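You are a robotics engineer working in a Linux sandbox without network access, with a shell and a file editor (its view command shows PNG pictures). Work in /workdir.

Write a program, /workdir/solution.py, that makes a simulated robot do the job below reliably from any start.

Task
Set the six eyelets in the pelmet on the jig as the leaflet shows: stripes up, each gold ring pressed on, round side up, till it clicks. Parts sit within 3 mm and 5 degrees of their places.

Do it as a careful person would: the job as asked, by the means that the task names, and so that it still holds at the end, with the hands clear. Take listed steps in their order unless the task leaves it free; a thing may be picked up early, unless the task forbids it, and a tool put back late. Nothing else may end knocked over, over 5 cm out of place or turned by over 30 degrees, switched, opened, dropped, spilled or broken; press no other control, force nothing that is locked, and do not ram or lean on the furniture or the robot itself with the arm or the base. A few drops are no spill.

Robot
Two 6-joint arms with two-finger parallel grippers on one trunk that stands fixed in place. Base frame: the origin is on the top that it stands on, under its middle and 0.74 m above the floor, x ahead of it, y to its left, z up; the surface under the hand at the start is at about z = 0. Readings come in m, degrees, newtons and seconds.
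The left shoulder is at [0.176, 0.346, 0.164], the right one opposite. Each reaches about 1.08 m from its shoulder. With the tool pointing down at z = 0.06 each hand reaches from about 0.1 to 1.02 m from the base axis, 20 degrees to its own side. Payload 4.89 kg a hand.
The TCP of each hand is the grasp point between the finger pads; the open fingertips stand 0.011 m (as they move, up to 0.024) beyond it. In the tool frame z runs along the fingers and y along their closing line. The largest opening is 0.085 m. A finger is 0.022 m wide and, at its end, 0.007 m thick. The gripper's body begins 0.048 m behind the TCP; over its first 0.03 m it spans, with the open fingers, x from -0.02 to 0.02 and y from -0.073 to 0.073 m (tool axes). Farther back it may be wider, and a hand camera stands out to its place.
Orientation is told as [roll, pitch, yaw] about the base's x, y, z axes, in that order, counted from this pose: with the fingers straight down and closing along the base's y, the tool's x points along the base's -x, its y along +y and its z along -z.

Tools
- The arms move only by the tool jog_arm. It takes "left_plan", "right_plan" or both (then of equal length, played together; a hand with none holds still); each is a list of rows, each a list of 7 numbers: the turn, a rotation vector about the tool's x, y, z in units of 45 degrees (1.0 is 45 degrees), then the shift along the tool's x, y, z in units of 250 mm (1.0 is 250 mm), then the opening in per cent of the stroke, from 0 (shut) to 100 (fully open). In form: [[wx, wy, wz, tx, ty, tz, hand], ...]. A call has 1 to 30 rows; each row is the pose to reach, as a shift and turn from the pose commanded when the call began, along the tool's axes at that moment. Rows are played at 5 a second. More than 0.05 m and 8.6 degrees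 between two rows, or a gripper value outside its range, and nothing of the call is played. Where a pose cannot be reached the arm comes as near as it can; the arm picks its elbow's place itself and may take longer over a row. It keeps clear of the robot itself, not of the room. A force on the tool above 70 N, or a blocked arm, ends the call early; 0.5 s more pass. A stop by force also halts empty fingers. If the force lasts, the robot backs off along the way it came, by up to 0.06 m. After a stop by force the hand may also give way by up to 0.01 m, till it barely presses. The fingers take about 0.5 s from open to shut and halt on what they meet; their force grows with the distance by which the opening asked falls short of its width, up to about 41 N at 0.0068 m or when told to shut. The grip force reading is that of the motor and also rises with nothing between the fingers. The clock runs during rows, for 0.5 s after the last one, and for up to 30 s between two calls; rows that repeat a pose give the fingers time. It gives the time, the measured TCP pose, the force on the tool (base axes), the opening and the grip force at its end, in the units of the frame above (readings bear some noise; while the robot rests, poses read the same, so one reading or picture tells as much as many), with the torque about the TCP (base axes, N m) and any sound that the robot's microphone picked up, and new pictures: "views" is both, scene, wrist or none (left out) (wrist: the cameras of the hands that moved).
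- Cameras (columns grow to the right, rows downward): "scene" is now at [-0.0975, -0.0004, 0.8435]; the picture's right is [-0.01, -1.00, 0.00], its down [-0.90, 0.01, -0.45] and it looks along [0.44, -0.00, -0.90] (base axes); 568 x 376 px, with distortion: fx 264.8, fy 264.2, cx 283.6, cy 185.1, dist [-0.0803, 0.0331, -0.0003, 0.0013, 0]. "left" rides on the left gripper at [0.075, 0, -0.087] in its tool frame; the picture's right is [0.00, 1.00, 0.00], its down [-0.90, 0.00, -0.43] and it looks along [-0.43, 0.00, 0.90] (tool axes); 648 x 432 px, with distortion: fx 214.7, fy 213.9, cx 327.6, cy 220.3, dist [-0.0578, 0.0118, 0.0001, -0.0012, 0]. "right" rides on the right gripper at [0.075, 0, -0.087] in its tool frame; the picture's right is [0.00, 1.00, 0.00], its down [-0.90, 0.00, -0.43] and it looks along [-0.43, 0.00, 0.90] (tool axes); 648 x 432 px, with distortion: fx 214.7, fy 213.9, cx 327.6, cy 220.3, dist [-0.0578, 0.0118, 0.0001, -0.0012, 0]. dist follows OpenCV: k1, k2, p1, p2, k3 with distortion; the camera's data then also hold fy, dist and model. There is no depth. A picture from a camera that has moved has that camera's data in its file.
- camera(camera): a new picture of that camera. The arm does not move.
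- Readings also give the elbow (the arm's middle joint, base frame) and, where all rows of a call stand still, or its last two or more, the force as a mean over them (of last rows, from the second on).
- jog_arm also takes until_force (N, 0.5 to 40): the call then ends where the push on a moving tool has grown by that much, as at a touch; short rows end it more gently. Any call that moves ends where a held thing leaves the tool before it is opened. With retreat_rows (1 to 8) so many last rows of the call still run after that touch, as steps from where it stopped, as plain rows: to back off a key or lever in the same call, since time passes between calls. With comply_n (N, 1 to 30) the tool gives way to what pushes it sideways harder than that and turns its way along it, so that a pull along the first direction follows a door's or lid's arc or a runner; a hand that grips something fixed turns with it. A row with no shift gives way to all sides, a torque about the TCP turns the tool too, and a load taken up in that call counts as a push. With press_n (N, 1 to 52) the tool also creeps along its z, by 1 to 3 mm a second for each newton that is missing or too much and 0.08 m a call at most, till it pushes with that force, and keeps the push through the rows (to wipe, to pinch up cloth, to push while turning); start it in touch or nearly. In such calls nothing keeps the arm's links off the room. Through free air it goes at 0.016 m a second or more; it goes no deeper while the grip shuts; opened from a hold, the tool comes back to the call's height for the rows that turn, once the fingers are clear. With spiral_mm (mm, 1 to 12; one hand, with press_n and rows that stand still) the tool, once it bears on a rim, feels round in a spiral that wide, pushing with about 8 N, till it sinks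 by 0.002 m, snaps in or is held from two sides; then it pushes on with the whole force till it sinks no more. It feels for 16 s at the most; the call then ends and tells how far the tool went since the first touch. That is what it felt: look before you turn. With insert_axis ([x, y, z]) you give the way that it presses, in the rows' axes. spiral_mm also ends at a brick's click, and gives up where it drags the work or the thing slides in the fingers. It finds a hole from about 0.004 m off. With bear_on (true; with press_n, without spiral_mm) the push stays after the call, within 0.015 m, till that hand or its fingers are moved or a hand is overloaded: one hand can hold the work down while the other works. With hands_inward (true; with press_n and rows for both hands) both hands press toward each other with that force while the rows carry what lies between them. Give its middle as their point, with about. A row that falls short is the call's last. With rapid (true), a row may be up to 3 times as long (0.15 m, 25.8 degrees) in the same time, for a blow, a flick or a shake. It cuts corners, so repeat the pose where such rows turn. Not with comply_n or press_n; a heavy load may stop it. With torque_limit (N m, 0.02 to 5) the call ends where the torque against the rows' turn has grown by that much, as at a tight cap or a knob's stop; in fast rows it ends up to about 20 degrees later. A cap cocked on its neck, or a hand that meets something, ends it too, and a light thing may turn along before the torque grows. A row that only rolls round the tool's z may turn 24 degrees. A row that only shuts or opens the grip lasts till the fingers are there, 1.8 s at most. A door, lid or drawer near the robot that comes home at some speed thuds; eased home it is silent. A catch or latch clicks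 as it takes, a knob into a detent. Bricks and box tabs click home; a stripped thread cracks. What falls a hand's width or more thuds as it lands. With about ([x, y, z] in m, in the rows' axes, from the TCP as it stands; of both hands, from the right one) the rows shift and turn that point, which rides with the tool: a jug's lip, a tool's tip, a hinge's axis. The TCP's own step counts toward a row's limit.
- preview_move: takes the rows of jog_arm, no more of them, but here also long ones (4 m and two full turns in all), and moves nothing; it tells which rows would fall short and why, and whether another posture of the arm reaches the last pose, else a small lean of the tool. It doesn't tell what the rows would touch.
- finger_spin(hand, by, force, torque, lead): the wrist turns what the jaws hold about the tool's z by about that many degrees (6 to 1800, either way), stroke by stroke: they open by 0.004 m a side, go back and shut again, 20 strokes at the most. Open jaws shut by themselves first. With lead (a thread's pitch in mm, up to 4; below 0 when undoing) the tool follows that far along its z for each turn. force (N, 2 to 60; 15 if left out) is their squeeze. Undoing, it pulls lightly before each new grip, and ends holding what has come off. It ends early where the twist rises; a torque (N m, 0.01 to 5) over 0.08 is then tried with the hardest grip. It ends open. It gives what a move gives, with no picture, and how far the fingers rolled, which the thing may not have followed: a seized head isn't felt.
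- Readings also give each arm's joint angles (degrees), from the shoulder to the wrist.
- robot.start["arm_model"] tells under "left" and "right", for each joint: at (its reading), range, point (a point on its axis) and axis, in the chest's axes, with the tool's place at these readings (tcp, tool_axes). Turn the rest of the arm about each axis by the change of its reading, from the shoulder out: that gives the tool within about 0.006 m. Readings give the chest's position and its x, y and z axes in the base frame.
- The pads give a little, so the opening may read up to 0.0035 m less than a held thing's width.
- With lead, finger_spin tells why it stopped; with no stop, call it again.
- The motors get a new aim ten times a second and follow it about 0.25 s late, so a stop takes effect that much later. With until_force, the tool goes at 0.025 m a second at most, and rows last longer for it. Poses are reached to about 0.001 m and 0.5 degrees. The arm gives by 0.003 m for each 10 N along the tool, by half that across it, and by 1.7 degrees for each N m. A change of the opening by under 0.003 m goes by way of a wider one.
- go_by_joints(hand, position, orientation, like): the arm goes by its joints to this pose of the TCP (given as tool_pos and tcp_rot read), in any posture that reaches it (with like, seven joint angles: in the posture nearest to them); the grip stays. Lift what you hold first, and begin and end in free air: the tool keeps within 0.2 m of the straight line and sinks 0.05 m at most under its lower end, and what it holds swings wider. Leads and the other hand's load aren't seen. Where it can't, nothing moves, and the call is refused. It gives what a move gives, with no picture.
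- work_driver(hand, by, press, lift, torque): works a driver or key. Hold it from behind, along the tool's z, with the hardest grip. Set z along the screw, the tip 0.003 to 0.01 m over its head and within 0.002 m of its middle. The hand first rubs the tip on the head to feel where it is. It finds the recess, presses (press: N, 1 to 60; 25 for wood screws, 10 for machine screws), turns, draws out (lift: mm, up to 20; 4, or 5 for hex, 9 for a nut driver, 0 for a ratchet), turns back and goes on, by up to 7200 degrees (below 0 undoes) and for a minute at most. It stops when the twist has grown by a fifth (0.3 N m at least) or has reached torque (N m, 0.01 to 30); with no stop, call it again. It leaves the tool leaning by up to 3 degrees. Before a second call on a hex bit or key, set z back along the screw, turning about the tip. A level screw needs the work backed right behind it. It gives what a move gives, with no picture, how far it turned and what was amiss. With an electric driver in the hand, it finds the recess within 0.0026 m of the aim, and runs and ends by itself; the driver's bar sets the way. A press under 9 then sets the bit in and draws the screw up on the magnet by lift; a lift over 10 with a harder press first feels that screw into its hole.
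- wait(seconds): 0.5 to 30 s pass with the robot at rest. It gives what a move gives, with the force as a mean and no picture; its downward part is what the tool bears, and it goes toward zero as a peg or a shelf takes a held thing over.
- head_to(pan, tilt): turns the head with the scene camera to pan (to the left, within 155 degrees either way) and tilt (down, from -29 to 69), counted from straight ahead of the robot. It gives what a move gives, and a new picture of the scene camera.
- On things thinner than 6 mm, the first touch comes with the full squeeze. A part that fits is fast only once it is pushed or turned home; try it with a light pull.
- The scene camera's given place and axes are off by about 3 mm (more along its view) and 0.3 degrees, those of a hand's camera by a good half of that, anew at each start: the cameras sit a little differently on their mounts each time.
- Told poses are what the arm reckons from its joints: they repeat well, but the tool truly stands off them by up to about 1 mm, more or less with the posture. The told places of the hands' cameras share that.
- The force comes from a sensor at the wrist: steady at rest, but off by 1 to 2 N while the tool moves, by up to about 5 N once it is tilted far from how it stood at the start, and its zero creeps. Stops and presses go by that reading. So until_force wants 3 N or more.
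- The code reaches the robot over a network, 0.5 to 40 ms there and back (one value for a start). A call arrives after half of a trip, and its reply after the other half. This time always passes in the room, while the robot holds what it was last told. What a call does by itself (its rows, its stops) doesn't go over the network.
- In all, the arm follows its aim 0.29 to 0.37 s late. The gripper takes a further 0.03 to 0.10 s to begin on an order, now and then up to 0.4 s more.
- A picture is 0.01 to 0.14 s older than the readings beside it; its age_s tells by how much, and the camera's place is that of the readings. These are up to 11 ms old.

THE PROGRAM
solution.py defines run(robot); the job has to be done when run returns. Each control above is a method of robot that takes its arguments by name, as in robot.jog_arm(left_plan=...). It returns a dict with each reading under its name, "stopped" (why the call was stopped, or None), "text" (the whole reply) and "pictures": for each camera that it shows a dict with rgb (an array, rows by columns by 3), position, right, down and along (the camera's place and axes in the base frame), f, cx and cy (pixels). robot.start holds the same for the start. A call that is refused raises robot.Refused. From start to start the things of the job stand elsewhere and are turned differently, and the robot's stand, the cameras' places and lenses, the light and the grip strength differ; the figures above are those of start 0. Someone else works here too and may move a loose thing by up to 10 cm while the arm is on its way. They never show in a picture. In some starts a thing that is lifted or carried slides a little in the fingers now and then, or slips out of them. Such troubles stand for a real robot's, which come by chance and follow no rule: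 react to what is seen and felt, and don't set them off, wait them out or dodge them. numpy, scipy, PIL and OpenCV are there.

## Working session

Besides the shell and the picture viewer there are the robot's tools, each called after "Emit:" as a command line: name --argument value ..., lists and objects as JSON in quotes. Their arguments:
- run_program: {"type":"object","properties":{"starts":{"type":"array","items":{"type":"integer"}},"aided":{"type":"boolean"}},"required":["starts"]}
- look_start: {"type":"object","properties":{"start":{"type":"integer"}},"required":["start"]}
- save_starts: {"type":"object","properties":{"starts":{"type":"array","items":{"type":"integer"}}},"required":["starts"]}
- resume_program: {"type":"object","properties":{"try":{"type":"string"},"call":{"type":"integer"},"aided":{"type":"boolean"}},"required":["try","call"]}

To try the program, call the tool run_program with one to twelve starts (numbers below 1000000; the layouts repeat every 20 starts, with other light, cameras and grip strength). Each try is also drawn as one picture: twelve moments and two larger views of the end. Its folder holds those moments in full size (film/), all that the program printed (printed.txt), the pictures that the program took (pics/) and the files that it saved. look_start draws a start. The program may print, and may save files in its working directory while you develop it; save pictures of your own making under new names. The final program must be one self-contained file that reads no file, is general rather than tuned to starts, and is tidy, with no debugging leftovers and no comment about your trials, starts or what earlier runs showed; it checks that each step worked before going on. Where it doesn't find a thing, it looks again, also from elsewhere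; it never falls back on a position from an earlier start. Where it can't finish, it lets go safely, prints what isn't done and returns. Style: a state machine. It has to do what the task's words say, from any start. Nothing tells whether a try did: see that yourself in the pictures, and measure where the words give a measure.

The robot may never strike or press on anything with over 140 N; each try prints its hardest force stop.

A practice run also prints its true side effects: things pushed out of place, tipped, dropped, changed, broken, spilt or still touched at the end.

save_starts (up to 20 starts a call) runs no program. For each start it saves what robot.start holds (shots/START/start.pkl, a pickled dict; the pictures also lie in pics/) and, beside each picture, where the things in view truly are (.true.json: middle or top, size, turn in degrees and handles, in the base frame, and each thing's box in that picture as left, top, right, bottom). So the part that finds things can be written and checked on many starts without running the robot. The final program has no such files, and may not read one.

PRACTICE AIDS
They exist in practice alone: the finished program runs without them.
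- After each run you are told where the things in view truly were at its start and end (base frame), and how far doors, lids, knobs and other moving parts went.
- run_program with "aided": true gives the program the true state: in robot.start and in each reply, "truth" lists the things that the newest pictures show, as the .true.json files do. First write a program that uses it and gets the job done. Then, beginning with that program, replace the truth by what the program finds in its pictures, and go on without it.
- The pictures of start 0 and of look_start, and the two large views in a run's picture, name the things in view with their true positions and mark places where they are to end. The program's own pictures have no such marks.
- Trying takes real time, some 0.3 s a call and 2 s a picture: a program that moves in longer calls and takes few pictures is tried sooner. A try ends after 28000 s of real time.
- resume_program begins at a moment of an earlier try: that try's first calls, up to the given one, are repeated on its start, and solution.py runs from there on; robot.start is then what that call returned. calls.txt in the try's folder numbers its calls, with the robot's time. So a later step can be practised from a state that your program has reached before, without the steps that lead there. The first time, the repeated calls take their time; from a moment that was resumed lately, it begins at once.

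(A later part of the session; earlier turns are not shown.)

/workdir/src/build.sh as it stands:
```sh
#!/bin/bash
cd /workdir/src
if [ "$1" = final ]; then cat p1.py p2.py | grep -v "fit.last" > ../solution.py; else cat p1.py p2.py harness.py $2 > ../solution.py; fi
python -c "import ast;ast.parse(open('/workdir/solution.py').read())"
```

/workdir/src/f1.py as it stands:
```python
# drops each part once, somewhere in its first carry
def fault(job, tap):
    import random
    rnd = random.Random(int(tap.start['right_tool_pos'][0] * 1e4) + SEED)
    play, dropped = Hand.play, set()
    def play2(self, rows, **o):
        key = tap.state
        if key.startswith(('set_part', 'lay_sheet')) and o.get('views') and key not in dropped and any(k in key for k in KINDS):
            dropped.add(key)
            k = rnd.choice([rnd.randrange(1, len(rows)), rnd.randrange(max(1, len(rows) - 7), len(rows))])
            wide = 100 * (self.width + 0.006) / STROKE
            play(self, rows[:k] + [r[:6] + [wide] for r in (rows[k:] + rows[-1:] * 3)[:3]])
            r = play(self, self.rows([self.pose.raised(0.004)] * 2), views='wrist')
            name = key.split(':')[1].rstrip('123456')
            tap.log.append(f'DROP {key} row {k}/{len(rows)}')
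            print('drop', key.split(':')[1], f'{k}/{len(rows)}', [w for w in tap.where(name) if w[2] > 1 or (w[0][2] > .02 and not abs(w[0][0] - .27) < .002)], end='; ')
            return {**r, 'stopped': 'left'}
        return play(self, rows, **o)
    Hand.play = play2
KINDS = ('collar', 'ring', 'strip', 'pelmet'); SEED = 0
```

Emit:
run_program --starts '[118,124,125,126,127]' --aided true

```text
start 118: the program ran to its end; ended at 519 s after 318 calls; force stops 0; side effects: none; picture: runs/035_start118/film.png
truly, at the start (base frame, m): buckram strip middle [0.419, 0.289, 0.025], turned -85.0 degrees; striped pelmet middle [0.42, -0.235, 0.026], turned -91.0 degrees; eyelet collar middle [0.205, 0.448, 0.014], turned -89.0 degrees; eyelet collar middle [0.207, 0.375, 0.014], turned -89.0 degrees; eyelet collar middle [0.208, 0.302, 0.014], turned -89.0 degrees; eyelet collar middle [0.277, 0.449, 0.014], turned -89.0 degrees; eyelet collar middle [0.279, 0.376, 0.014], turned -89.0 degrees; eyelet collar middle [0.28, 0.303, 0.014], turned -89.0 degrees; eyelet ring middle [0.211, -0.288, 0.009], turned -87.0 degrees; eyelet ring middle [0.215, -0.361, 0.009], turned -87.0 degrees; eyelet ring middle [0.219, -0.434, 0.009], turned -87.0 degrees; eyelet ring middle [0.282, -0.284, 0.009], turned -87.0 degrees; eyelet ring middle [0.287, -0.357, 0.009], turned -87.0 degrees; eyelet ring middle [0.291, -0.43, 0.009], turned -87.0 degrees; leaflet middle [0.613, 0.032, 0.133], turned -89.0 degrees; buckram rest middle [0.419, 0.289, 0.012], turned -85.0 degrees
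truly, at the end (base frame, m): buckram strip middle [0.271, 0.011, 0.029], turned -90.0 degrees; striped pelmet middle [0.243, 0.01, 0.031], turned -90.0 degrees; eyelet collar middle [0.27, 0.185, 0.029], turned -126.0 degrees; eyelet collar middle [0.269, 0.045, 0.029], turned -105.0 degrees; eyelet collar middle [0.27, -0.095, 0.029], turned -65.0 degrees; eyelet collar middle [0.27, 0.115, 0.029], turned -143.0 degrees; eyelet collar middle [0.27, -0.025, 0.029], turned -107.0 degrees; eyelet collar middle [0.271, -0.165, 0.029], turned -91.0 degrees; eyelet ring middle [0.27, 0.115, 0.037], turned -96.0 degrees; eyelet ring middle [0.27, -0.025, 0.037], turned -77.0 degrees; eyelet ring middle [0.271, -0.165, 0.037], turned -53.0 degrees; eyelet ring middle [0.27, 0.185, 0.037], turned -86.0 degrees; eyelet ring middle [0.269, 0.045, 0.037], turned -72.0 degrees; eyelet ring middle [0.27, -0.095, 0.037], turned -75.0 degrees; buckram rest middle [0.419, 0.289, 0.012], turned -85.0 degrees; front ring tray middle [0.251, -0.359, 0.005], turned -87.0 degrees
collar 1 off [ 5. -0.] ; collar 2 off [-4. -8.] ; call 34 collar 2: the fingers met something on the way down
collar 3 off [ -9. -10.] ; call 59 collar 3: the fingers did not close on it
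collar 4 off [-13.  16.] ; call 83 collar 4: the fingers did not close on it
collar 5 off [14. -4.] ; call 107 collar 5: the fingers did not close on it
collar 6 off [ 3. -4.] ; strip off [ 3. -3.] ; pelmet off [6. 5.] ; call 164 pelmet: something is in the way of the fingers
ring 6 off [ -0. -14.] ; call 191 ring 6: the fingers did not close on it
ring 5 off [-2. -5.] ; ring 4 off [-2.  5.] ; ring 3 off [ -1. -20.] ; call 245 ring 3: the fingers did not close on it
ring 2 off [ 5. -1.] ; call 270 ring 2: the right hand was stopped: stopped in row 13 (right hand): the held thing left the tool; the commanded pose is now the measured one
ring 1 off [ 5. 19.] ; call 296 ring 1: the fingers did not close on it
END t 518.9 calls 318 finished True {('collar 2', 'fetch'): 2, ('collar 3', 'fetch'): 2, ('collar 4', 'fetch'): 2, ('collar 5', 'fetch'): 2, ('pelmet', 'fetch'): 2, ('ring 6', 'fetch'): 2, ('ring 3', 'fetch'): 2, ('ring 2', 'fetch'): 2, ('ring 2', ('doubt', 1)): 2, ('ring 1', 'fetch'): 2}

start 124: the program ran to its end; ended at 597 s after 362 calls; force stops 0; side effects: none; picture: runs/035_start124/film.png
truly, at the start (base frame, m): buckram strip middle [0.421, 0.282, 0.025], turned -89.0 degrees; striped pelmet middle [0.395, -0.224, 0.026], turned -91.0 degrees; eyelet collar middle [0.196, 0.456, 0.014], turned -89.0 degrees; eyelet collar middle [0.198, 0.383, 0.014], turned -89.0 degrees; eyelet collar middle [0.2, 0.31, 0.014], turned -89.0 degrees; eyelet collar middle [0.268, 0.458, 0.014], turned -89.0 degrees; eyelet collar middle [0.27, 0.385, 0.014], turned -89.0 degrees; eyelet collar middle [0.272, 0.312, 0.014], turned -89.0 degrees; eyelet ring middle [0.214, -0.29, 0.009], turned -90.0 degrees; eyelet ring middle [0.214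, -0.363, 0.009], turned -90.0 degrees; eyelet ring middle [0.214, -0.436, 0.009], turned -90.0 degrees; eyelet ring middle [0.286, -0.29, 0.009], turned -90.0 degrees; eyelet ring middle [0.286, -0.363, 0.009], turned -90.0 degrees; eyelet ring middle [0.286, -0.436, 0.009], turned -90.0 degrees; leaflet middle [0.607, 0.018, 0.133], turned -93.0 degrees; back ring tray middle [0.234, 0.384, 0.005], turned -89.0 degrees
truly, at the end (base frame, m): buckram strip middle [0.271, 0.011, 0.029], turned -90.0 degrees; striped pelmet middle [0.243, 0.011, 0.031], turned -90.0 degrees; eyelet collar middle [0.27, 0.186, 0.029], turned -134.0 degrees; eyelet collar middle [0.27, 0.045, 0.029], turned -105.0 degrees; eyelet collar middle [0.27, -0.095, 0.029], turned -69.0 degrees; eyelet collar middle [0.27, 0.116, 0.029], turned -120.0 degrees; eyelet collar middle [0.271, -0.025, 0.029], turned -108.0 degrees; eyelet collar middle [0.27, -0.165, 0.029], turned -81.0 degrees; eyelet ring middle [0.27, 0.116, 0.037], turned -101.0 degrees; eyelet ring middle [0.271, -0.025, 0.037], turned -80.0 degrees; eyelet ring middle [0.27, -0.165, 0.037], turned -50.0 degrees; eyelet ring middle [0.27, 0.186, 0.037], turned -89.0 degrees; eyelet ring middle [0.27, 0.045, 0.037], turned -75.0 degrees; eyelet ring middle [0.27, -0.095, 0.037], turned -37.0 degrees; buckram rest middle [0.421, 0.282, 0.012], turned -89.0 degrees; front ring tray middle [0.25, -0.363, 0.005], turned -90.0 degrees
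collar 1 off [-6.  7.] ; collar 2 off [ 2. -9.] ; call 60 collar 2: it is no longer in the fingers
collar 3 off [ 7. 27.] ; call 86 collar 3: the fingers did not close on it
collar 4 off [  1. -14.] ; call 111 collar 4: the fingers did not close on it
collar 5 off [-7. -6.] ; call 135 collar 5: it is no longer in the fingers
collar 6 off [-19.  -5.] ; call 161 collar 6: the fingers did not close on it
strip off [-7. -4.] ; call 187 strip: something is in the way of the fingers
pelmet off [-14.   6.] ; call 215 pelmet: something is in the way of the fingers
ring 6 off [ 9. -0.] ; ring 5 off [-5. -7.] ; ring 4 off [4. 3.] ; ring 3 off [  7. -19.] ; call 291 ring 3: the fingers did not close on it
ring 2 off [-13.   5.] ; call 315 ring 2: the fingers did not close on it
ring 1 off [-12.   7.] ; call 339 ring 1: the fingers did not close on it
END t 596.6 calls 362 finished True {('collar 1', 'fetch'): 2, ('collar 1', ('doubt', 1)): 2, ('collar 2', 'fetch'): 2, ('collar 3', 'fetch'): 2, ('collar 4', 'fetch'): 2, ('collar 5', 'fetch'): 2, ('collar 6', 'fetch'): 2, ('strip', 'fetch'): 2, ('pelmet', 'fetch'): 2, ('ring 3', 'fetch'): 2, ('ring 2', 'fetch'): 2, ('ring 1', 'fetch'): 2}

start 125: the program ran to its end; ended at 573 s after 344 calls; force stops 0; side effects: none; picture: runs/035_start125/film.png
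truly, at the start (base frame, m): buckram strip middle [0.396, 0.236, 0.025], turned -89.0 degrees; striped pelmet middle [0.406, -0.216, 0.026], turned -93.0 degrees; eyelet collar middle [0.214, 0.456, 0.014], turned -90.0 degrees; eyelet collar middle [0.214, 0.383, 0.014], turned -90.0 degrees; eyelet collar middle [0.214, 0.31, 0.014], turned -90.0 degrees; eyelet collar middle [0.286, 0.456, 0.014], turned -90.0 degrees; eyelet collar middle [0.286, 0.383, 0.014], turned -90.0 degrees; eyelet collar middle [0.286, 0.31, 0.014], turned -90.0 degrees; eyelet ring middle [0.207, -0.285, 0.009], turned -94.0 degrees; eyelet ring middle [0.202, -0.358, 0.009], turned -94.0 degrees; eyelet ring middle [0.196, -0.431, 0.009], turned -94.0 degrees; eyelet ring middle [0.279, -0.29, 0.009], turned -94.0 degrees; eyelet ring middle [0.274, -0.363, 0.009], turned -94.0 degrees; eyelet ring middle [0.268, -0.436, 0.009], turned -94.0 degrees; leaflet middle [0.61, 0.014, 0.133], turned -87.0 degrees; pelmet rest middle [0.407, -0.216, 0.012], turned -93.0 degrees
truly, at the end (base frame, m): buckram strip middle [0.271, 0.011, 0.029], turned -90.0 degrees; striped pelmet middle [0.243, 0.01, 0.031], turned -90.0 degrees; eyelet collar middle [0.27, 0.186, 0.029], turned -135.0 degrees; eyelet collar middle [0.27, 0.046, 0.029], turned -105.0 degrees; eyelet collar middle [0.271, -0.094, 0.029], turned -70.0 degrees; eyelet collar middle [0.27, 0.116, 0.029], turned -119.0 degrees; eyelet collar middle [0.27, -0.024, 0.029], turned -106.0 degrees; eyelet collar middle [0.271, -0.165, 0.029], turned -108.0 degrees; eyelet ring middle [0.27, 0.186, 0.037], turned -117.0 degrees; eyelet ring middle [0.27, -0.024, 0.037], turned -88.0 degrees; eyelet ring middle [0.271, -0.094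, 0.037], turned -59.0 degrees; eyelet ring middle [0.27, 0.116, 0.037], turned -94.0 degrees; eyelet ring middle [0.27, 0.046, 0.037], turned -81.0 degrees; eyelet ring middle [0.271, -0.165, 0.037], turned -31.0 degrees; back ring tray middle [0.25, 0.383, 0.005], turned -90.0 degrees; front ring tray middle [0.24, -0.362, 0.005], turned -95.0 degrees
collar 1 off [-28.   2.] ; call 22 collar 1: the fingers did not close on it
collar 2 off [-12.  25.] ; call 46 collar 2: the fingers did not close on it
collar 3 off [19. -6.] ; call 70 collar 3: the fingers did not close on it
collar 4 off [  8. -27.] ; call 94 collar 4: the fingers did not close on it
collar 5 off [-7. -6.] ; collar 6 off [4. 3.] ; strip off [ 11. -10.] ; call 166 strip: something is in the way of the fingers
pelmet off [2. 3.] ; ring 6 off [22. 17.] ; call 211 ring 6: the fingers did not close on it
ring 5 off [-5. -2.] ; ring 4 off [-8.  4.] ; ring 3 off [-13.   6.] ; call 274 ring 3: the fingers did not close on it
ring 2 off [  8. -11.] ; call 298 ring 2: the fingers did not close on it
ring 1 off [-10.  10.] ; call 322 ring 1: the fingers did not close on it
END t 572.9 calls 344 finished True {('collar 1', 'fetch'): 2, ('collar 2', 'fetch'): 2, ('collar 3', 'fetch'): 2, ('collar 4', 'fetch'): 2, ('collar 5', 'fetch'): 2, ('collar 5', ('doubt', 1)): 2, ('strip', 'fetch'): 2, ('ring 6', 'fetch'): 2, ('ring 3', 'fetch'): 2, ('ring 2', 'fetch'): 2, ('ring 1', 'fetch'): 2}

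start 126: the program ran to its end; ended at 542 s after 347 calls; force stops 0; side effects: none; picture: runs/035_start126/film.png
truly, at the start (base frame, m): buckram strip middle [0.399, 0.242, 0.025], turned -90.0 degrees; striped pelmet middle [0.407, -0.242, 0.026], turned -91.0 degrees; eyelet collar middle [0.21, 0.375, 0.014], turned -86.0 degrees; eyelet collar middle [0.215, 0.303, 0.014], turned -86.0 degrees; eyelet collar middle [0.278, 0.453, 0.014], turned -86.0 degrees; eyelet collar middle [0.282, 0.38, 0.014], turned -86.0 degrees; eyelet collar middle [0.287, 0.307, 0.014], turned -86.0 degrees; eyelet ring middle [0.218, -0.285, 0.009], turned -93.0 degrees; eyelet ring middle [0.215, -0.358, 0.009], turned -93.0 degrees; eyelet ring middle [0.211, -0.431, 0.009], turned -93.0 degrees; eyelet ring middle [0.29, -0.288, 0.009], turned -93.0 degrees; eyelet ring middle [0.287, -0.361, 0.009], turned -93.0 degrees; eyelet ring middle [0.283, -0.434, 0.009], turned -93.0 degrees; leaflet middle [0.597, 0.031, 0.133], turned -86.0 degrees; pelmet rest middle [0.408, -0.242, 0.012], turned -91.0 degrees; buckram rest middle [0.399, 0.242, 0.012], turned -90.0 degrees
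truly, at the end (base frame, m): buckram strip middle [0.269, 0.01, 0.029], turned -90.0 degrees; striped pelmet middle [0.243, 0.011, 0.031], turned -90.0 degrees; eyelet collar middle [0.271, 0.185, 0.029], turned -132.0 degrees; eyelet collar middle [0.27, -0.025, 0.029], turned -103.0 degrees; eyelet collar middle [0.27, -0.165, 0.029], turned -75.0 degrees; eyelet collar middle [0.27, 0.115, 0.029], turned -126.0 degrees; eyelet collar middle [0.27, 0.044, 0.029], turned -106.0 degrees; eyelet collar middle [0.269, -0.095, 0.029], turned -92.0 degrees; eyelet ring middle [0.27, 0.115, 0.037], turned -102.0 degrees; eyelet ring middle [0.27, 0.044, 0.037], turned -84.0 degrees; eyelet ring middle [0.27, -0.165, 0.037], turned -56.0 degrees; eyelet ring middle [0.271, 0.185, 0.037], turned -93.0 degrees; eyelet ring middle [0.27, -0.025, 0.037], turned -76.0 degrees; eyelet ring middle [0.269, -0.095, 0.037], turned -58.0 degrees; buckram rest middle [0.399, 0.242, 0.012], turned -90.0 degrees; front ring tray middle [0.251, -0.359, 0.005], turned -93.0 degrees
collar 1 off [17. 11.] ; call 22 collar 1: the fingers did not close on it
collar 2 off [0. 5.] ; collar 3 off [0. 5.] ; collar 4 off [-9. 27.] ; call 74 collar 4: the fingers did not close on it
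collar 5 off [-17. -22.] ; call 98 collar 5: the fingers did not close on it
collar 6 off [-4. -3.] ; strip off [20. 23.] ; call 139 strip: something is in the way of the fingers
pelmet off [ 6. 14.] ; call 167 pelmet: something is in the way of the fingers
ring 6 off [-5. -1.] ; ring 5 off [  9. -11.] ; call 219 ring 5: the fingers did not close on it
ring 4 off [ -9. -18.] ; call 243 ring 4: the fingers did not close on it
ring 3 off [-19. -21.] ; call 267 ring 3: the fingers did not close on it
ring 2 off [13. 25.] ; call 291 ring 2: the fingers did not close on it
ring 1 off [ 10. -26.] ; call 324 ring 1: the fingers did not close on it
END t 542.5 calls 347 finished True {('collar 1', 'fetch'): 2, ('collar 4', 'fetch'): 2, ('collar 5', 'fetch'): 2, ('strip', 'fetch'): 2, ('pelmet', 'fetch'): 2, ('ring 5', 'fetch'): 2, ('ring 4', 'fetch'): 2, ('ring 3', 'fetch'): 2, ('ring 2', 'fetch'): 2, ('ring 1', 'fetch'): 2}

start 127: the program ran to its end; ended at 589 s after 346 calls; force stops 0; side effects: none; picture: runs/035_start127/film.png
truly, at the start (base frame, m): buckram strip middle [0.417, 0.281, 0.025], turned -95.0 degrees; striped pelmet middle [0.405, -0.237, 0.026], turned -94.0 degrees; eyelet collar middle [0.217, 0.458, 0.014], turned -97.0 degrees; eyelet collar middle [0.209, 0.386, 0.014], turned -97.0 degrees; eyelet collar middle [0.2, 0.313, 0.014], turned -97.0 degrees; eyelet collar middle [0.289, 0.45, 0.014], turned -97.0 degrees; eyelet collar middle [0.28, 0.377, 0.014], turned -97.0 degrees; eyelet collar middle [0.272, 0.305, 0.014], turned -97.0 degrees; eyelet ring middle [0.205, -0.304, 0.009], turned -89.0 degrees; eyelet ring middle [0.206, -0.377, 0.009], turned -89.0 degrees; eyelet ring middle [0.207, -0.45,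 0.009], turned -89.0 degrees; eyelet ring middle [0.277, -0.303, 0.009], turned -89.0 degrees; eyelet ring middle [0.278, -0.376, 0.009], turned -89.0 degrees; eyelet ring middle [0.279, -0.449, 0.009], turned -89.0 degrees; leaflet middle [0.609, -0.014, 0.133], turned -90.0 degrees; pelmet rest middle [0.405, -0.237, 0.012], turned -94.0 degrees
truly, at the end (base frame, m): buckram strip middle [0.271, 0.011, 0.029], turned -90.0 degrees; striped pelmet middle [0.244, 0.011, 0.031], turned -90.0 degrees; eyelet collar middle [0.27, 0.186, 0.029], turned -137.0 degrees; eyelet collar middle [0.271, 0.046, 0.029], turned -110.0 degrees; eyelet collar middle [0.271, -0.094, 0.029], turned -127.0 degrees; eyelet collar middle [0.27, 0.115, 0.029], turned -133.0 degrees; eyelet collar middle [0.27, -0.024, 0.029], turned -114.0 degrees; eyelet collar middle [0.271, -0.164, 0.029], turned -107.0 degrees; eyelet ring middle [0.27, 0.115, 0.037], turned -112.0 degrees; eyelet ring middle [0.27, -0.024, 0.037], turned -71.0 degrees; eyelet ring middle [0.271, -0.164, 0.037], turned -43.0 degrees; eyelet ring middle [0.27, 0.186, 0.037], turned -70.0 degrees; eyelet ring middle [0.271, 0.046, 0.037], turned -68.0 degrees; eyelet ring middle [0.271, -0.094, 0.037], turned -34.0 degrees; buckram rest middle [0.417, 0.281, 0.012], turned -95.0 degrees; front ring tray middle [0.25, -0.39, 0.005], turned -88.0 degrees
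collar 1 off [ 4. 14.] ; call 22 collar 1: the fingers did not close on it
collar 2 off [14.  2.] ; collar 3 off [ 17. -10.] ; call 76 collar 3: the fingers did not close on it
collar 4 off [-5. -1.] ; collar 5 off [ 15. -13.] ; call 116 collar 5: the fingers did not close on it
collar 6 off [-1.  9.] ; call 140 collar 6: the fingers met something on the way down
strip off [4. 0.] ; pelmet off [-8. -2.] ; call 183 pelmet: something is in the way of the fingers
ring 6 off [10.  9.] ; call 222 ring 6: the fingers did not close on it
ring 5 off [2. 9.] ; call 247 ring 5: the fingers did not close on it
ring 4 off [ 26. -11.] ; call 272 ring 4: the fingers did not close on it
ring 3 off [9. 2.] ; ring 2 off [27.  6.] ; call 310 ring 2: the fingers did not close on it
ring 1 off [-9. -2.] ; END t 588.6 calls 346 finished True {('collar 1', 'fetch'): 2, ('collar 2', 'fetch'): 2, ('collar 2', ('doubt', 1)): 2, ('collar 3', 'fetch'): 2, ('collar 5', ('doubt', 0)): 2, ('collar 5', 'fetch'): 2, ('collar 6', ('doubt', 0)): 2, ('collar 6', 'fetch'): 2, ('pelmet', 'fetch'): 2, ('ring 6', 'fetch'): 2, ('ring 5', 'fetch'): 2, ('ring 4', 'fetch'): 2, ('ring 2', 'fetch'): 2}
```

```bash
cd /workdir && src/build.sh dev f1.py
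```

```text
(no output)
```

Emit:
run_program --starts '[128,129,130,131]' --aided true

```text
start 128: the program ran to its end; ended at 759 s after 459 calls; force stops 0; side effects: none; picture: runs/036_start128/film.png
truly, at the start (base frame, m): buckram strip middle [0.42, 0.291, 0.025], turned -88.0 degrees; striped pelmet middle [0.401, -0.215, 0.026], turned -93.0 degrees; eyelet collar middle [0.193, 0.456, 0.014], turned -77.0 degrees; eyelet collar middle [0.209, 0.385, 0.014], turned -77.0 degrees; eyelet collar middle [0.225, 0.314, 0.014], turned -77.0 degrees; eyelet collar middle [0.263, 0.472, 0.014], turned -77.0 degrees; eyelet collar middle [0.279, 0.401, 0.014], turned -77.0 degrees; eyelet collar middle [0.295, 0.329, 0.014], turned -77.0 degrees; eyelet ring middle [0.211, -0.297, 0.009], turned -89.0 degrees; eyelet ring middle [0.213, -0.37, 0.009], turned -89.0 degrees; eyelet ring middle [0.215, -0.443, 0.009], turned -89.0 degrees; eyelet ring middle [0.283, -0.295, 0.009], turned -89.0 degrees; eyelet ring middle [0.285, -0.368, 0.009], turned -89.0 degrees; eyelet ring middle [0.287, -0.441, 0.009], turned -89.0 degrees; buckram rest middle [0.42, 0.291, 0.012], turned -88.0 degrees; pelmet rest middle [0.401, -0.215, 0.012], turned -93.0 degrees
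truly, at the end (base frame, m): buckram strip middle [0.269, 0.011, 0.029], turned -90.0 degrees; striped pelmet middle [0.242, 0.011, 0.031], turned -90.0 degrees; eyelet collar middle [0.269, 0.116, 0.029], turned -100.0 degrees; eyelet collar middle [0.271, -0.024, 0.029], turned -73.0 degrees; eyelet collar middle [0.271, -0.165, 0.029], turned -70.0 degrees; eyelet collar middle [0.269, 0.186, 0.029], turned -112.0 degrees; eyelet collar middle [0.27, 0.046, 0.029], turned -103.0 degrees; eyelet collar middle [0.269, -0.094, 0.029], turned -82.0 degrees; eyelet ring middle [0.269, 0.116, 0.037], turned -103.0 degrees; eyelet ring middle [0.271, -0.024, 0.037], turned -89.0 degrees; eyelet ring middle [0.271, -0.165, 0.037], turned -84.0 degrees; eyelet ring middle [0.269, 0.186, 0.037], turned -87.0 degrees; eyelet ring middle [0.27, 0.046, 0.037], turned -82.0 degrees; eyelet ring middle [0.269, -0.094, 0.037], turned -63.0 degrees; buckram rest middle [0.42, 0.291, 0.012], turned -88.0 degrees; back ring tray middle [0.244, 0.393, 0.005], turned -77.0 degrees
drop collar1 7/17 [([0.241, 0.136, 0.034], -78.0, 0)]; call 23 collar 1: the left hand was stopped: left
drop collar2 14/15 []; call 47 collar 2: the left hand was stopped: left
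drop collar3 5/15 [([0.223, 0.289, 0.017], -83.0, 7)]; call 59 collar 3: the left hand was stopped: left
drop collar4 1/13 []; call 86 collar 4: the left hand was stopped: left
drop collar5 8/13 [([0.24, 0.24, 0.033], -104.0, 15)]; call 111 collar 5: the left hand was stopped: left
drop collar6 10/12 [([0.268, 0.205, 0.034], -122.0, 0)]; call 135 collar 6: the left hand was stopped: left
drop strip 12/15 [([0.314, 0.009, 0.039], -90.0, 1)]; call 164 strip: the left hand was stopped: left
drop pelmet 11/13 [([0.255, 0.01, 0.04], -90.0, 9)]; call 196 pelmet: the right hand was stopped: left
drop ring6 15/16 []; call 240 ring 6: the right hand was stopped: left
drop ring5 12/15 [([0.266, 0.07, 0.04], -97.0, 9)]; call 260 ring 5: the right hand was stopped: left
drop ring4 11/15 [([0.274, -0.049, 0.04], -72.0, 9)]; call 293 ring 4: the right hand was stopped: left
drop ring3 11/13 [([0.265, -0.053, 0.04], -79.0, 9)]; call 317 ring 3: the right hand was stopped: left
drop ring2 12/13 [([0.267, -0.098, 0.041], -53.0, 9)]; call 341 ring 2: the right hand was stopped: left
drop ring1 9/12 [([0.26, -0.233, 0.018], -47.0, 44)]; call 365 ring 1: the right hand was stopped: left
call 380 ring 1: it does not lie still
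call 389 ring 1: it is no longer where it was seen
call 401 ring 1: none is in sight
call 411 ring 1: the fingers met something on the way down
call 423 ring 1: none is in sight
call 435 ring 1: none is in sight
END t 759.3 calls 459 finished True {('collar 1', 'fetch'): 2, ('collar 3', 'fetch'): 2, ('collar 4', 'fetch'): 2, ('collar 5', 'fetch'): 2, ('collar 6', 'fetch'): 2, ('collar 6', ('doubt', 1)): 2, ('strip', 'fetch'): 4, ('strip', ('doubt', 2)): 2, ('pelmet', 'fetch'): 8, ('pelmet', ('doubt', 1)): 2, ('ring 6', 'press'): 1, ('ring 5', 'fetch'): 2, ('ring 5', 'press'): 1, ('ring 4', 'fetch'): 2, ('ring 3', 'fetch'): 2, ('ring 2', 'fetch'): 2, ('ring 1', 'fetch'): 8, ('ring 1', 'setback'): 7}

start 129: the program ran to its end; ended at 468 s after 253 calls; force stops 0; side effects: none; picture: runs/036_start129/film.png
truly, at the start (base frame, m): buckram strip middle [0.397, 0.252, 0.025], turned -88.0 degrees; striped pelmet middle [0.396, -0.217, 0.026], turned -89.0 degrees; eyelet collar middle [0.196, 0.452, 0.014], turned -89.0 degrees; eyelet collar middle [0.197, 0.379, 0.014], turned -89.0 degrees; eyelet collar middle [0.198, 0.306, 0.014], turned -89.0 degrees; eyelet collar middle [0.268, 0.453, 0.014], turned -89.0 degrees; eyelet collar middle [0.269, 0.38, 0.014], turned -89.0 degrees; eyelet collar middle [0.27, 0.307, 0.014], turned -89.0 degrees; eyelet ring middle [0.2, -0.363, 0.009], turned -90.0 degrees; eyelet ring middle [0.201, -0.436, 0.009], turned -90.0 degrees; eyelet ring middle [0.272, -0.289, 0.009], turned -90.0 degrees; eyelet ring middle [0.272, -0.362, 0.009], turned -90.0 degrees; eyelet ring middle [0.273, -0.435, 0.009], turned -90.0 degrees; leaflet middle [0.605, -0.039, 0.133], turned -90.0 degrees; pelmet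 rest middle [0.396, -0.217, 0.012], turned -89.0 degrees; back ring tray middle [0.233, 0.38, 0.005], turned -89.0 degrees
truly, at the end (base frame, m): buckram strip middle [0.397, 0.252, 0.025], turned -88.0 degrees; striped pelmet middle [0.396, -0.217, 0.026], turned -89.0 degrees; eyelet collar middle [0.25, 0.261, 0.016], turned 148.0 degrees; eyelet collar middle [0.27, 0.044, 0.029], turned -97.0 degrees; eyelet collar middle [0.27, -0.095, 0.029], turned -68.0 degrees; eyelet collar middle [0.269, 0.116, 0.029], turned -92.0 degrees; eyelet collar middle [0.27, -0.025, 0.029], turned -95.0 degrees; eyelet collar middle [0.27, -0.165, 0.029], turned -84.0 degrees; eyelet ring middle [0.2, -0.29, 0.009], turned -90.0 degrees; eyelet ring middle [0.2, -0.363, 0.009], turned -90.0 degrees; eyelet ring middle [0.201, -0.436, 0.009], turned -90.0 degrees; eyelet ring middle [0.272, -0.289, 0.009], turned -90.0 degrees; eyelet ring middle [0.272, -0.362, 0.009], turned -90.0 degrees; eyelet ring middle [0.273, -0.435, 0.009], turned -90.0 degrees; buckram rest middle [0.397, 0.252, 0.012], turned -88.0 degrees; front ring tray middle [0.236, -0.362, 0.005], turned -90.0 degrees
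drop collar1 15/17 [([0.27, -0.16, 0.032], -94.0, 7)]; call 25 collar 1: the left hand was stopped: left
drop collar2 13/15 [([0.27, -0.093, 0.032], -77.0, 7)]; call 51 collar 2: the left hand was stopped: left
drop collar3 14/15 [([0.271, -0.025, 0.032], -104.0, 7)]; call 77 collar 3: the left hand was stopped: left
drop collar4 11/13 [([0.27, 0.049, 0.032], -107.0, 7)]; call 108 collar 4: the left hand was stopped: left
drop collar5 8/13 [([0.272, 0.252, 0.023], -135.0, 60)]; call 136 collar 5: the left hand was stopped: left
drop collar6 8/12 [([0.25, 0.261, 0.016], 148.0, 129)]; call 161 collar 6: the left hand was stopped: left
call 173 collar 6: none is in sight
call 185 collar 6: none is in sight
call 197 collar 6: none is in sight
call 209 collar 6: none is in sight
call 221 collar 6: none is in sight
call 233 collar 6: none is in sight
call 245 collar 6: none is in sight
Not done: collar 6, check of the collars, strip, pelmet, ring 6, ring 5, ring 4, ring 3, ring 2, ring 1, check of the rings
END t 468.0 calls 253 finished False {('collar 1', 'fetch'): 2, ('collar 1', ('doubt', 1)): 2, ('collar 2', 'fetch'): 2, ('collar 2', ('doubt', 1)): 2, ('collar 3', 'fetch'): 2, ('collar 3', ('doubt', 1)): 2, ('collar 4', 'fetch'): 2, ('collar 4', ('doubt', 1)): 2, ('collar 5', 'fetch'): 2, ('collar 6', 'fetch'): 9, ('collar 6', 'setback'): 8}

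start 130: the program ran to its end; ended at 635 s after 407 calls; force stops 0; side effects: none; picture: runs/036_start130/film.png
truly, at the start (base frame, m): buckram strip middle [0.413, 0.247, 0.025], turned -87.0 degrees; striped pelmet middle [0.42, -0.304, 0.026], turned -90.0 degrees; eyelet collar middle [0.216, 0.474, 0.014], turned -95.0 degrees; eyelet collar middle [0.21, 0.402, 0.014], turned -95.0 degrees; eyelet collar middle [0.203, 0.329, 0.014], turned -95.0 degrees; eyelet collar middle [0.288, 0.468, 0.014], turned -95.0 degrees; eyelet collar middle [0.281, 0.396, 0.014], turned -95.0 degrees; eyelet collar middle [0.275, 0.323, 0.014], turned -95.0 degrees; eyelet ring middle [0.198, -0.283, 0.009], turned -88.0 degrees; eyelet ring middle [0.201, -0.356, 0.009], turned -88.0 degrees; eyelet ring middle [0.204, -0.429, 0.009], turned -88.0 degrees; eyelet ring middle [0.27, -0.28, 0.009], turned -88.0 degrees; eyelet ring middle [0.273, -0.353, 0.009], turned -88.0 degrees; eyelet ring middle [0.276, -0.426, 0.009], turned -88.0 degrees; leaflet middle [0.62, 0.059, 0.133], turned -89.0 degrees; buckram rest middle [0.413, 0.247, 0.012], turned -87.0 degrees
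truly, at the end (base frame, m): buckram strip middle [0.271, 0.01, 0.029], turned -90.0 degrees; striped pelmet middle [0.244, 0.01, 0.031], turned -90.0 degrees; eyelet collar middle [0.271, 0.186, 0.029], turned -124.0 degrees; eyelet collar middle [0.27, 0.046, 0.029], turned -99.0 degrees; eyelet collar middle [0.271, -0.094, 0.029], turned -87.0 degrees; eyelet collar middle [0.27, 0.116, 0.029], turned -116.0 degrees; eyelet collar middle [0.271, -0.025, 0.029], turned -98.0 degrees; eyelet collar middle [0.27, -0.164, 0.029], turned -96.0 degrees; eyelet ring middle [0.27, 0.116, 0.037], turned -101.0 degrees; eyelet ring middle [0.271, -0.025, 0.037], turned -95.0 degrees; eyelet ring middle [0.27, -0.164, 0.037], turned -54.0 degrees; eyelet ring middle [0.271, 0.186, 0.037], turned -105.0 degrees; eyelet ring middle [0.27, 0.046, 0.037], turned -92.0 degrees; eyelet ring middle [0.271, -0.094, 0.037], turned -70.0 degrees; pelmet rest middle [0.421, -0.304, 0.012], turned -90.0 degrees; back ring tray middle [0.246, 0.399, 0.005], turned -95.0 degrees
drop collar1 11/17 [([0.273, 0.003, 0.034], -103.0, 0)]; call 23 collar 1: the left hand was stopped: left
drop collar2 13/15 [([0.267, -0.074, 0.034], -98.0, 0)]; call 67 collar 2: the left hand was stopped: left
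drop collar3 8/15 [([0.272, 0.18, 0.033], -105.0, 11)]; call 93 collar 3: the left hand was stopped: left
drop collar4 9/14 [([0.248, 0.175, 0.034], -108.0, 0)]; call 118 collar 4: the left hand was stopped: left
drop collar5 10/13 [([0.272, 0.165, 0.034], -127.0, 0)]; call 142 collar 5: the left hand was stopped: left
drop collar6 6/12 []; call 166 collar 6: the left hand was stopped: left
drop strip 6/13 [([0.413, 0.075, 0.027], -89.0, 0)]; call 194 strip: the left hand was stopped: left
call 205 strip: something is in the way of the fingers
drop pelmet 11/15 [([0.324, 0.01, 0.038], -90.0, 12)]; call 237 pelmet: the right hand was stopped: left
drop ring6 12/16 [([0.269, 0.087, 0.04], -94.0, 8)]; call 268 ring 6: the right hand was stopped: left
drop ring5 8/15 [([0.233, -0.092, 0.037], -91.0, 0)]; call 293 ring 5: the right hand was stopped: left
drop ring4 7/14 [([0.273, -0.18, 0.041], -81.0, 10)]; call 317 ring 4: the right hand was stopped: left
drop ring3 11/13 [([0.264, -0.056, 0.04], -81.0, 8)]; call 341 ring 3: the right hand was stopped: left
drop ring2 5/13 []; call 365 ring 2: the right hand was stopped: left
drop ring1 10/11 []; call 390 ring 1: the right hand was stopped: left
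END t 635.4 calls 407 finished True {('collar 1', 'fetch'): 2, ('collar 2', 'fetch'): 2, ('collar 2', ('doubt', 1)): 2, ('collar 3', 'fetch'): 2, ('collar 4', 'fetch'): 2, ('collar 5', 'fetch'): 2, ('collar 6', 'fetch'): 2, ('strip', 'fetch'): 3, ('strip', 'setback'): 2, ('pelmet', 'fetch'): 2, ('pelmet', ('doubt', 1)): 2, ('ring 6', 'fetch'): 2, ('ring 5', 'fetch'): 2, ('ring 4', 'fetch'): 2, ('ring 3', 'fetch'): 2, ('ring 2', 'fetch'): 2, ('ring 1', 'press'): 1}

start 131: the program ran to its end; ended at 658 s after 431 calls; force stops 0; side effects: none; picture: runs/036_start131/film.png
truly, at the start (base frame, m): buckram strip middle [0.404, 0.249, 0.025], turned -90.0 degrees; striped pelmet middle [0.394, -0.238, 0.026], turned -89.0 degrees; eyelet collar middle [0.223, 0.451, 0.014], turned -92.0 degrees; eyelet collar middle [0.221, 0.379, 0.014], turned -92.0 degrees; eyelet collar middle [0.219, 0.306, 0.014], turned -92.0 degrees; eyelet collar middle [0.295, 0.449, 0.014], turned -92.0 degrees; eyelet collar middle [0.293, 0.376, 0.014], turned -92.0 degrees; eyelet collar middle [0.291, 0.303, 0.014], turned -92.0 degrees; eyelet ring middle [0.207, -0.3, 0.009], turned -95.0 degrees; eyelet ring middle [0.2, -0.373, 0.009], turned -95.0 degrees; eyelet ring middle [0.194, -0.446, 0.009], turned -95.0 degrees; eyelet ring middle [0.278, -0.307, 0.009], turned -95.0 degrees; eyelet ring middle [0.272, -0.379, 0.009], turned -95.0 degrees; eyelet ring middle [0.266, -0.452, 0.009], turned -95.0 degrees; buckram rest middle [0.404, 0.249, 0.012], turned -90.0 degrees; leaflet middle [0.605, 0.051, 0.133], turned -95.0 degrees
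truly, at the end (base frame, m): buckram strip middle [0.269, 0.011, 0.029], turned -90.0 degrees; striped pelmet middle [0.242, 0.01, 0.031], turned -90.0 degrees; eyelet collar middle [0.27, 0.045, 0.029], turned -115.0 degrees; eyelet collar middle [0.269, 0.115, 0.029], turned -33.0 degrees; eyelet collar middle [0.27, -0.095, 0.029], turned -76.0 degrees; eyelet collar middle [0.269, 0.184, 0.029], turned -133.0 degrees; eyelet collar middle [0.27, -0.024, 0.029], turned -91.0 degrees; eyelet collar middle [0.269, -0.165, 0.029], turned -85.0 degrees; eyelet ring middle [0.269, 0.184, 0.037], turned -107.0 degrees; eyelet ring middle [0.27, 0.045, 0.037], turned -97.0 degrees; eyelet ring middle [0.269, -0.165, 0.037], turned -109.0 degrees; eyelet ring middle [0.269, 0.115, 0.037], turned -105.0 degrees; eyelet ring middle [0.27, -0.024, 0.037], turned -93.0 degrees; eyelet ring middle [0.27, -0.095, 0.037], turned -53.0 degrees; back ring tray middle [0.257, 0.377, 0.005], turned -92.0 degrees; buckram rest middle [0.404, 0.249, 0.012], turned -90.0 degrees
drop collar1 12/16 [([0.275, -0.062, 0.034], -96.0, 0)]; call 23 collar 1: the left hand was stopped: left
drop collar2 8/15 [([0.244, 0.103, 0.034], -87.0, 0)]; call 47 collar 2: the left hand was stopped: left
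drop collar3 9/15 [([0.279, 0.132, 0.034], -101.0, 0)]; call 71 collar 3: the left hand was stopped: left
drop collar4 11/15 [([0.266, 0.122, 0.034], -127.0, 13)]; call 97 collar 4: the left hand was stopped: left
drop collar5 3/9 [([0.26, 0.26, 0.017], -85.0, 23)]; call 121 collar 5: the left hand was stopped: left
call 129 collar 5: the fingers met something on the way down
drop collar6 10/11 []; call 154 collar 6: the left hand was stopped: left
drop strip 7/13 [([0.404, 0.026, 0.027], -90.0, 1)]; call 169 strip: the left hand was stopped: left
drop pelmet 11/14 [([0.301, 0.011, 0.04], -90.0, 1)]; call 204 pelmet: the right hand was stopped: left
drop ring6 7/17 [([0.229, -0.127, 0.037], -98.0, 0)]; call 235 ring 6: the right hand was stopped: left
drop ring5 11/15 [([0.271, 0.032, 0.041], -94.0, 10)]; call 259 ring 5: the right hand was stopped: left
drop ring4 11/15 [([0.256, -0.048, 0.04], -85.0, 9)]; call 292 ring 4: the right hand was stopped: left
drop ring3 4/13 []; call 325 ring 3: the right hand was stopped: left
drop ring2 13/14 []; call 350 ring 2: the right hand was stopped: left
drop ring1 7/12 [([0.243, -0.26, 0.012], -67.0, 22)]; call 370 ring 1: the right hand was stopped: left
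call 378 ring 1: the fingers met something on the way down
call 386 ring 1: the fingers met something on the way down
call 401 ring 1: the fingers did not close on it
call 409 ring 1: the fingers met something on the way down
END t 658.5 calls 431 finished True {('collar 1', 'fetch'): 2, ('collar 2', 'fetch'): 2, ('collar 3', 'fetch'): 2, ('collar 4', 'fetch'): 2, ('collar 5', 'fetch'): 3, ('collar 5', 'setback'): 2, ('strip', 'fetch'): 2, ('pelmet', 'fetch'): 2, ('pelmet', ('doubt', 1)): 2, ('ring 6', 'fetch'): 2, ('ring 5', 'fetch'): 2, ('ring 5', 'press'): 1, ('ring 4', 'fetch'): 2, ('ring 4', 'press'): 1, ('ring 3', 'fetch'): 2, ('ring 2', 'press'): 1, ('ring 1', 'fetch'): 6, ('ring 1', 'setback'): 5}
```

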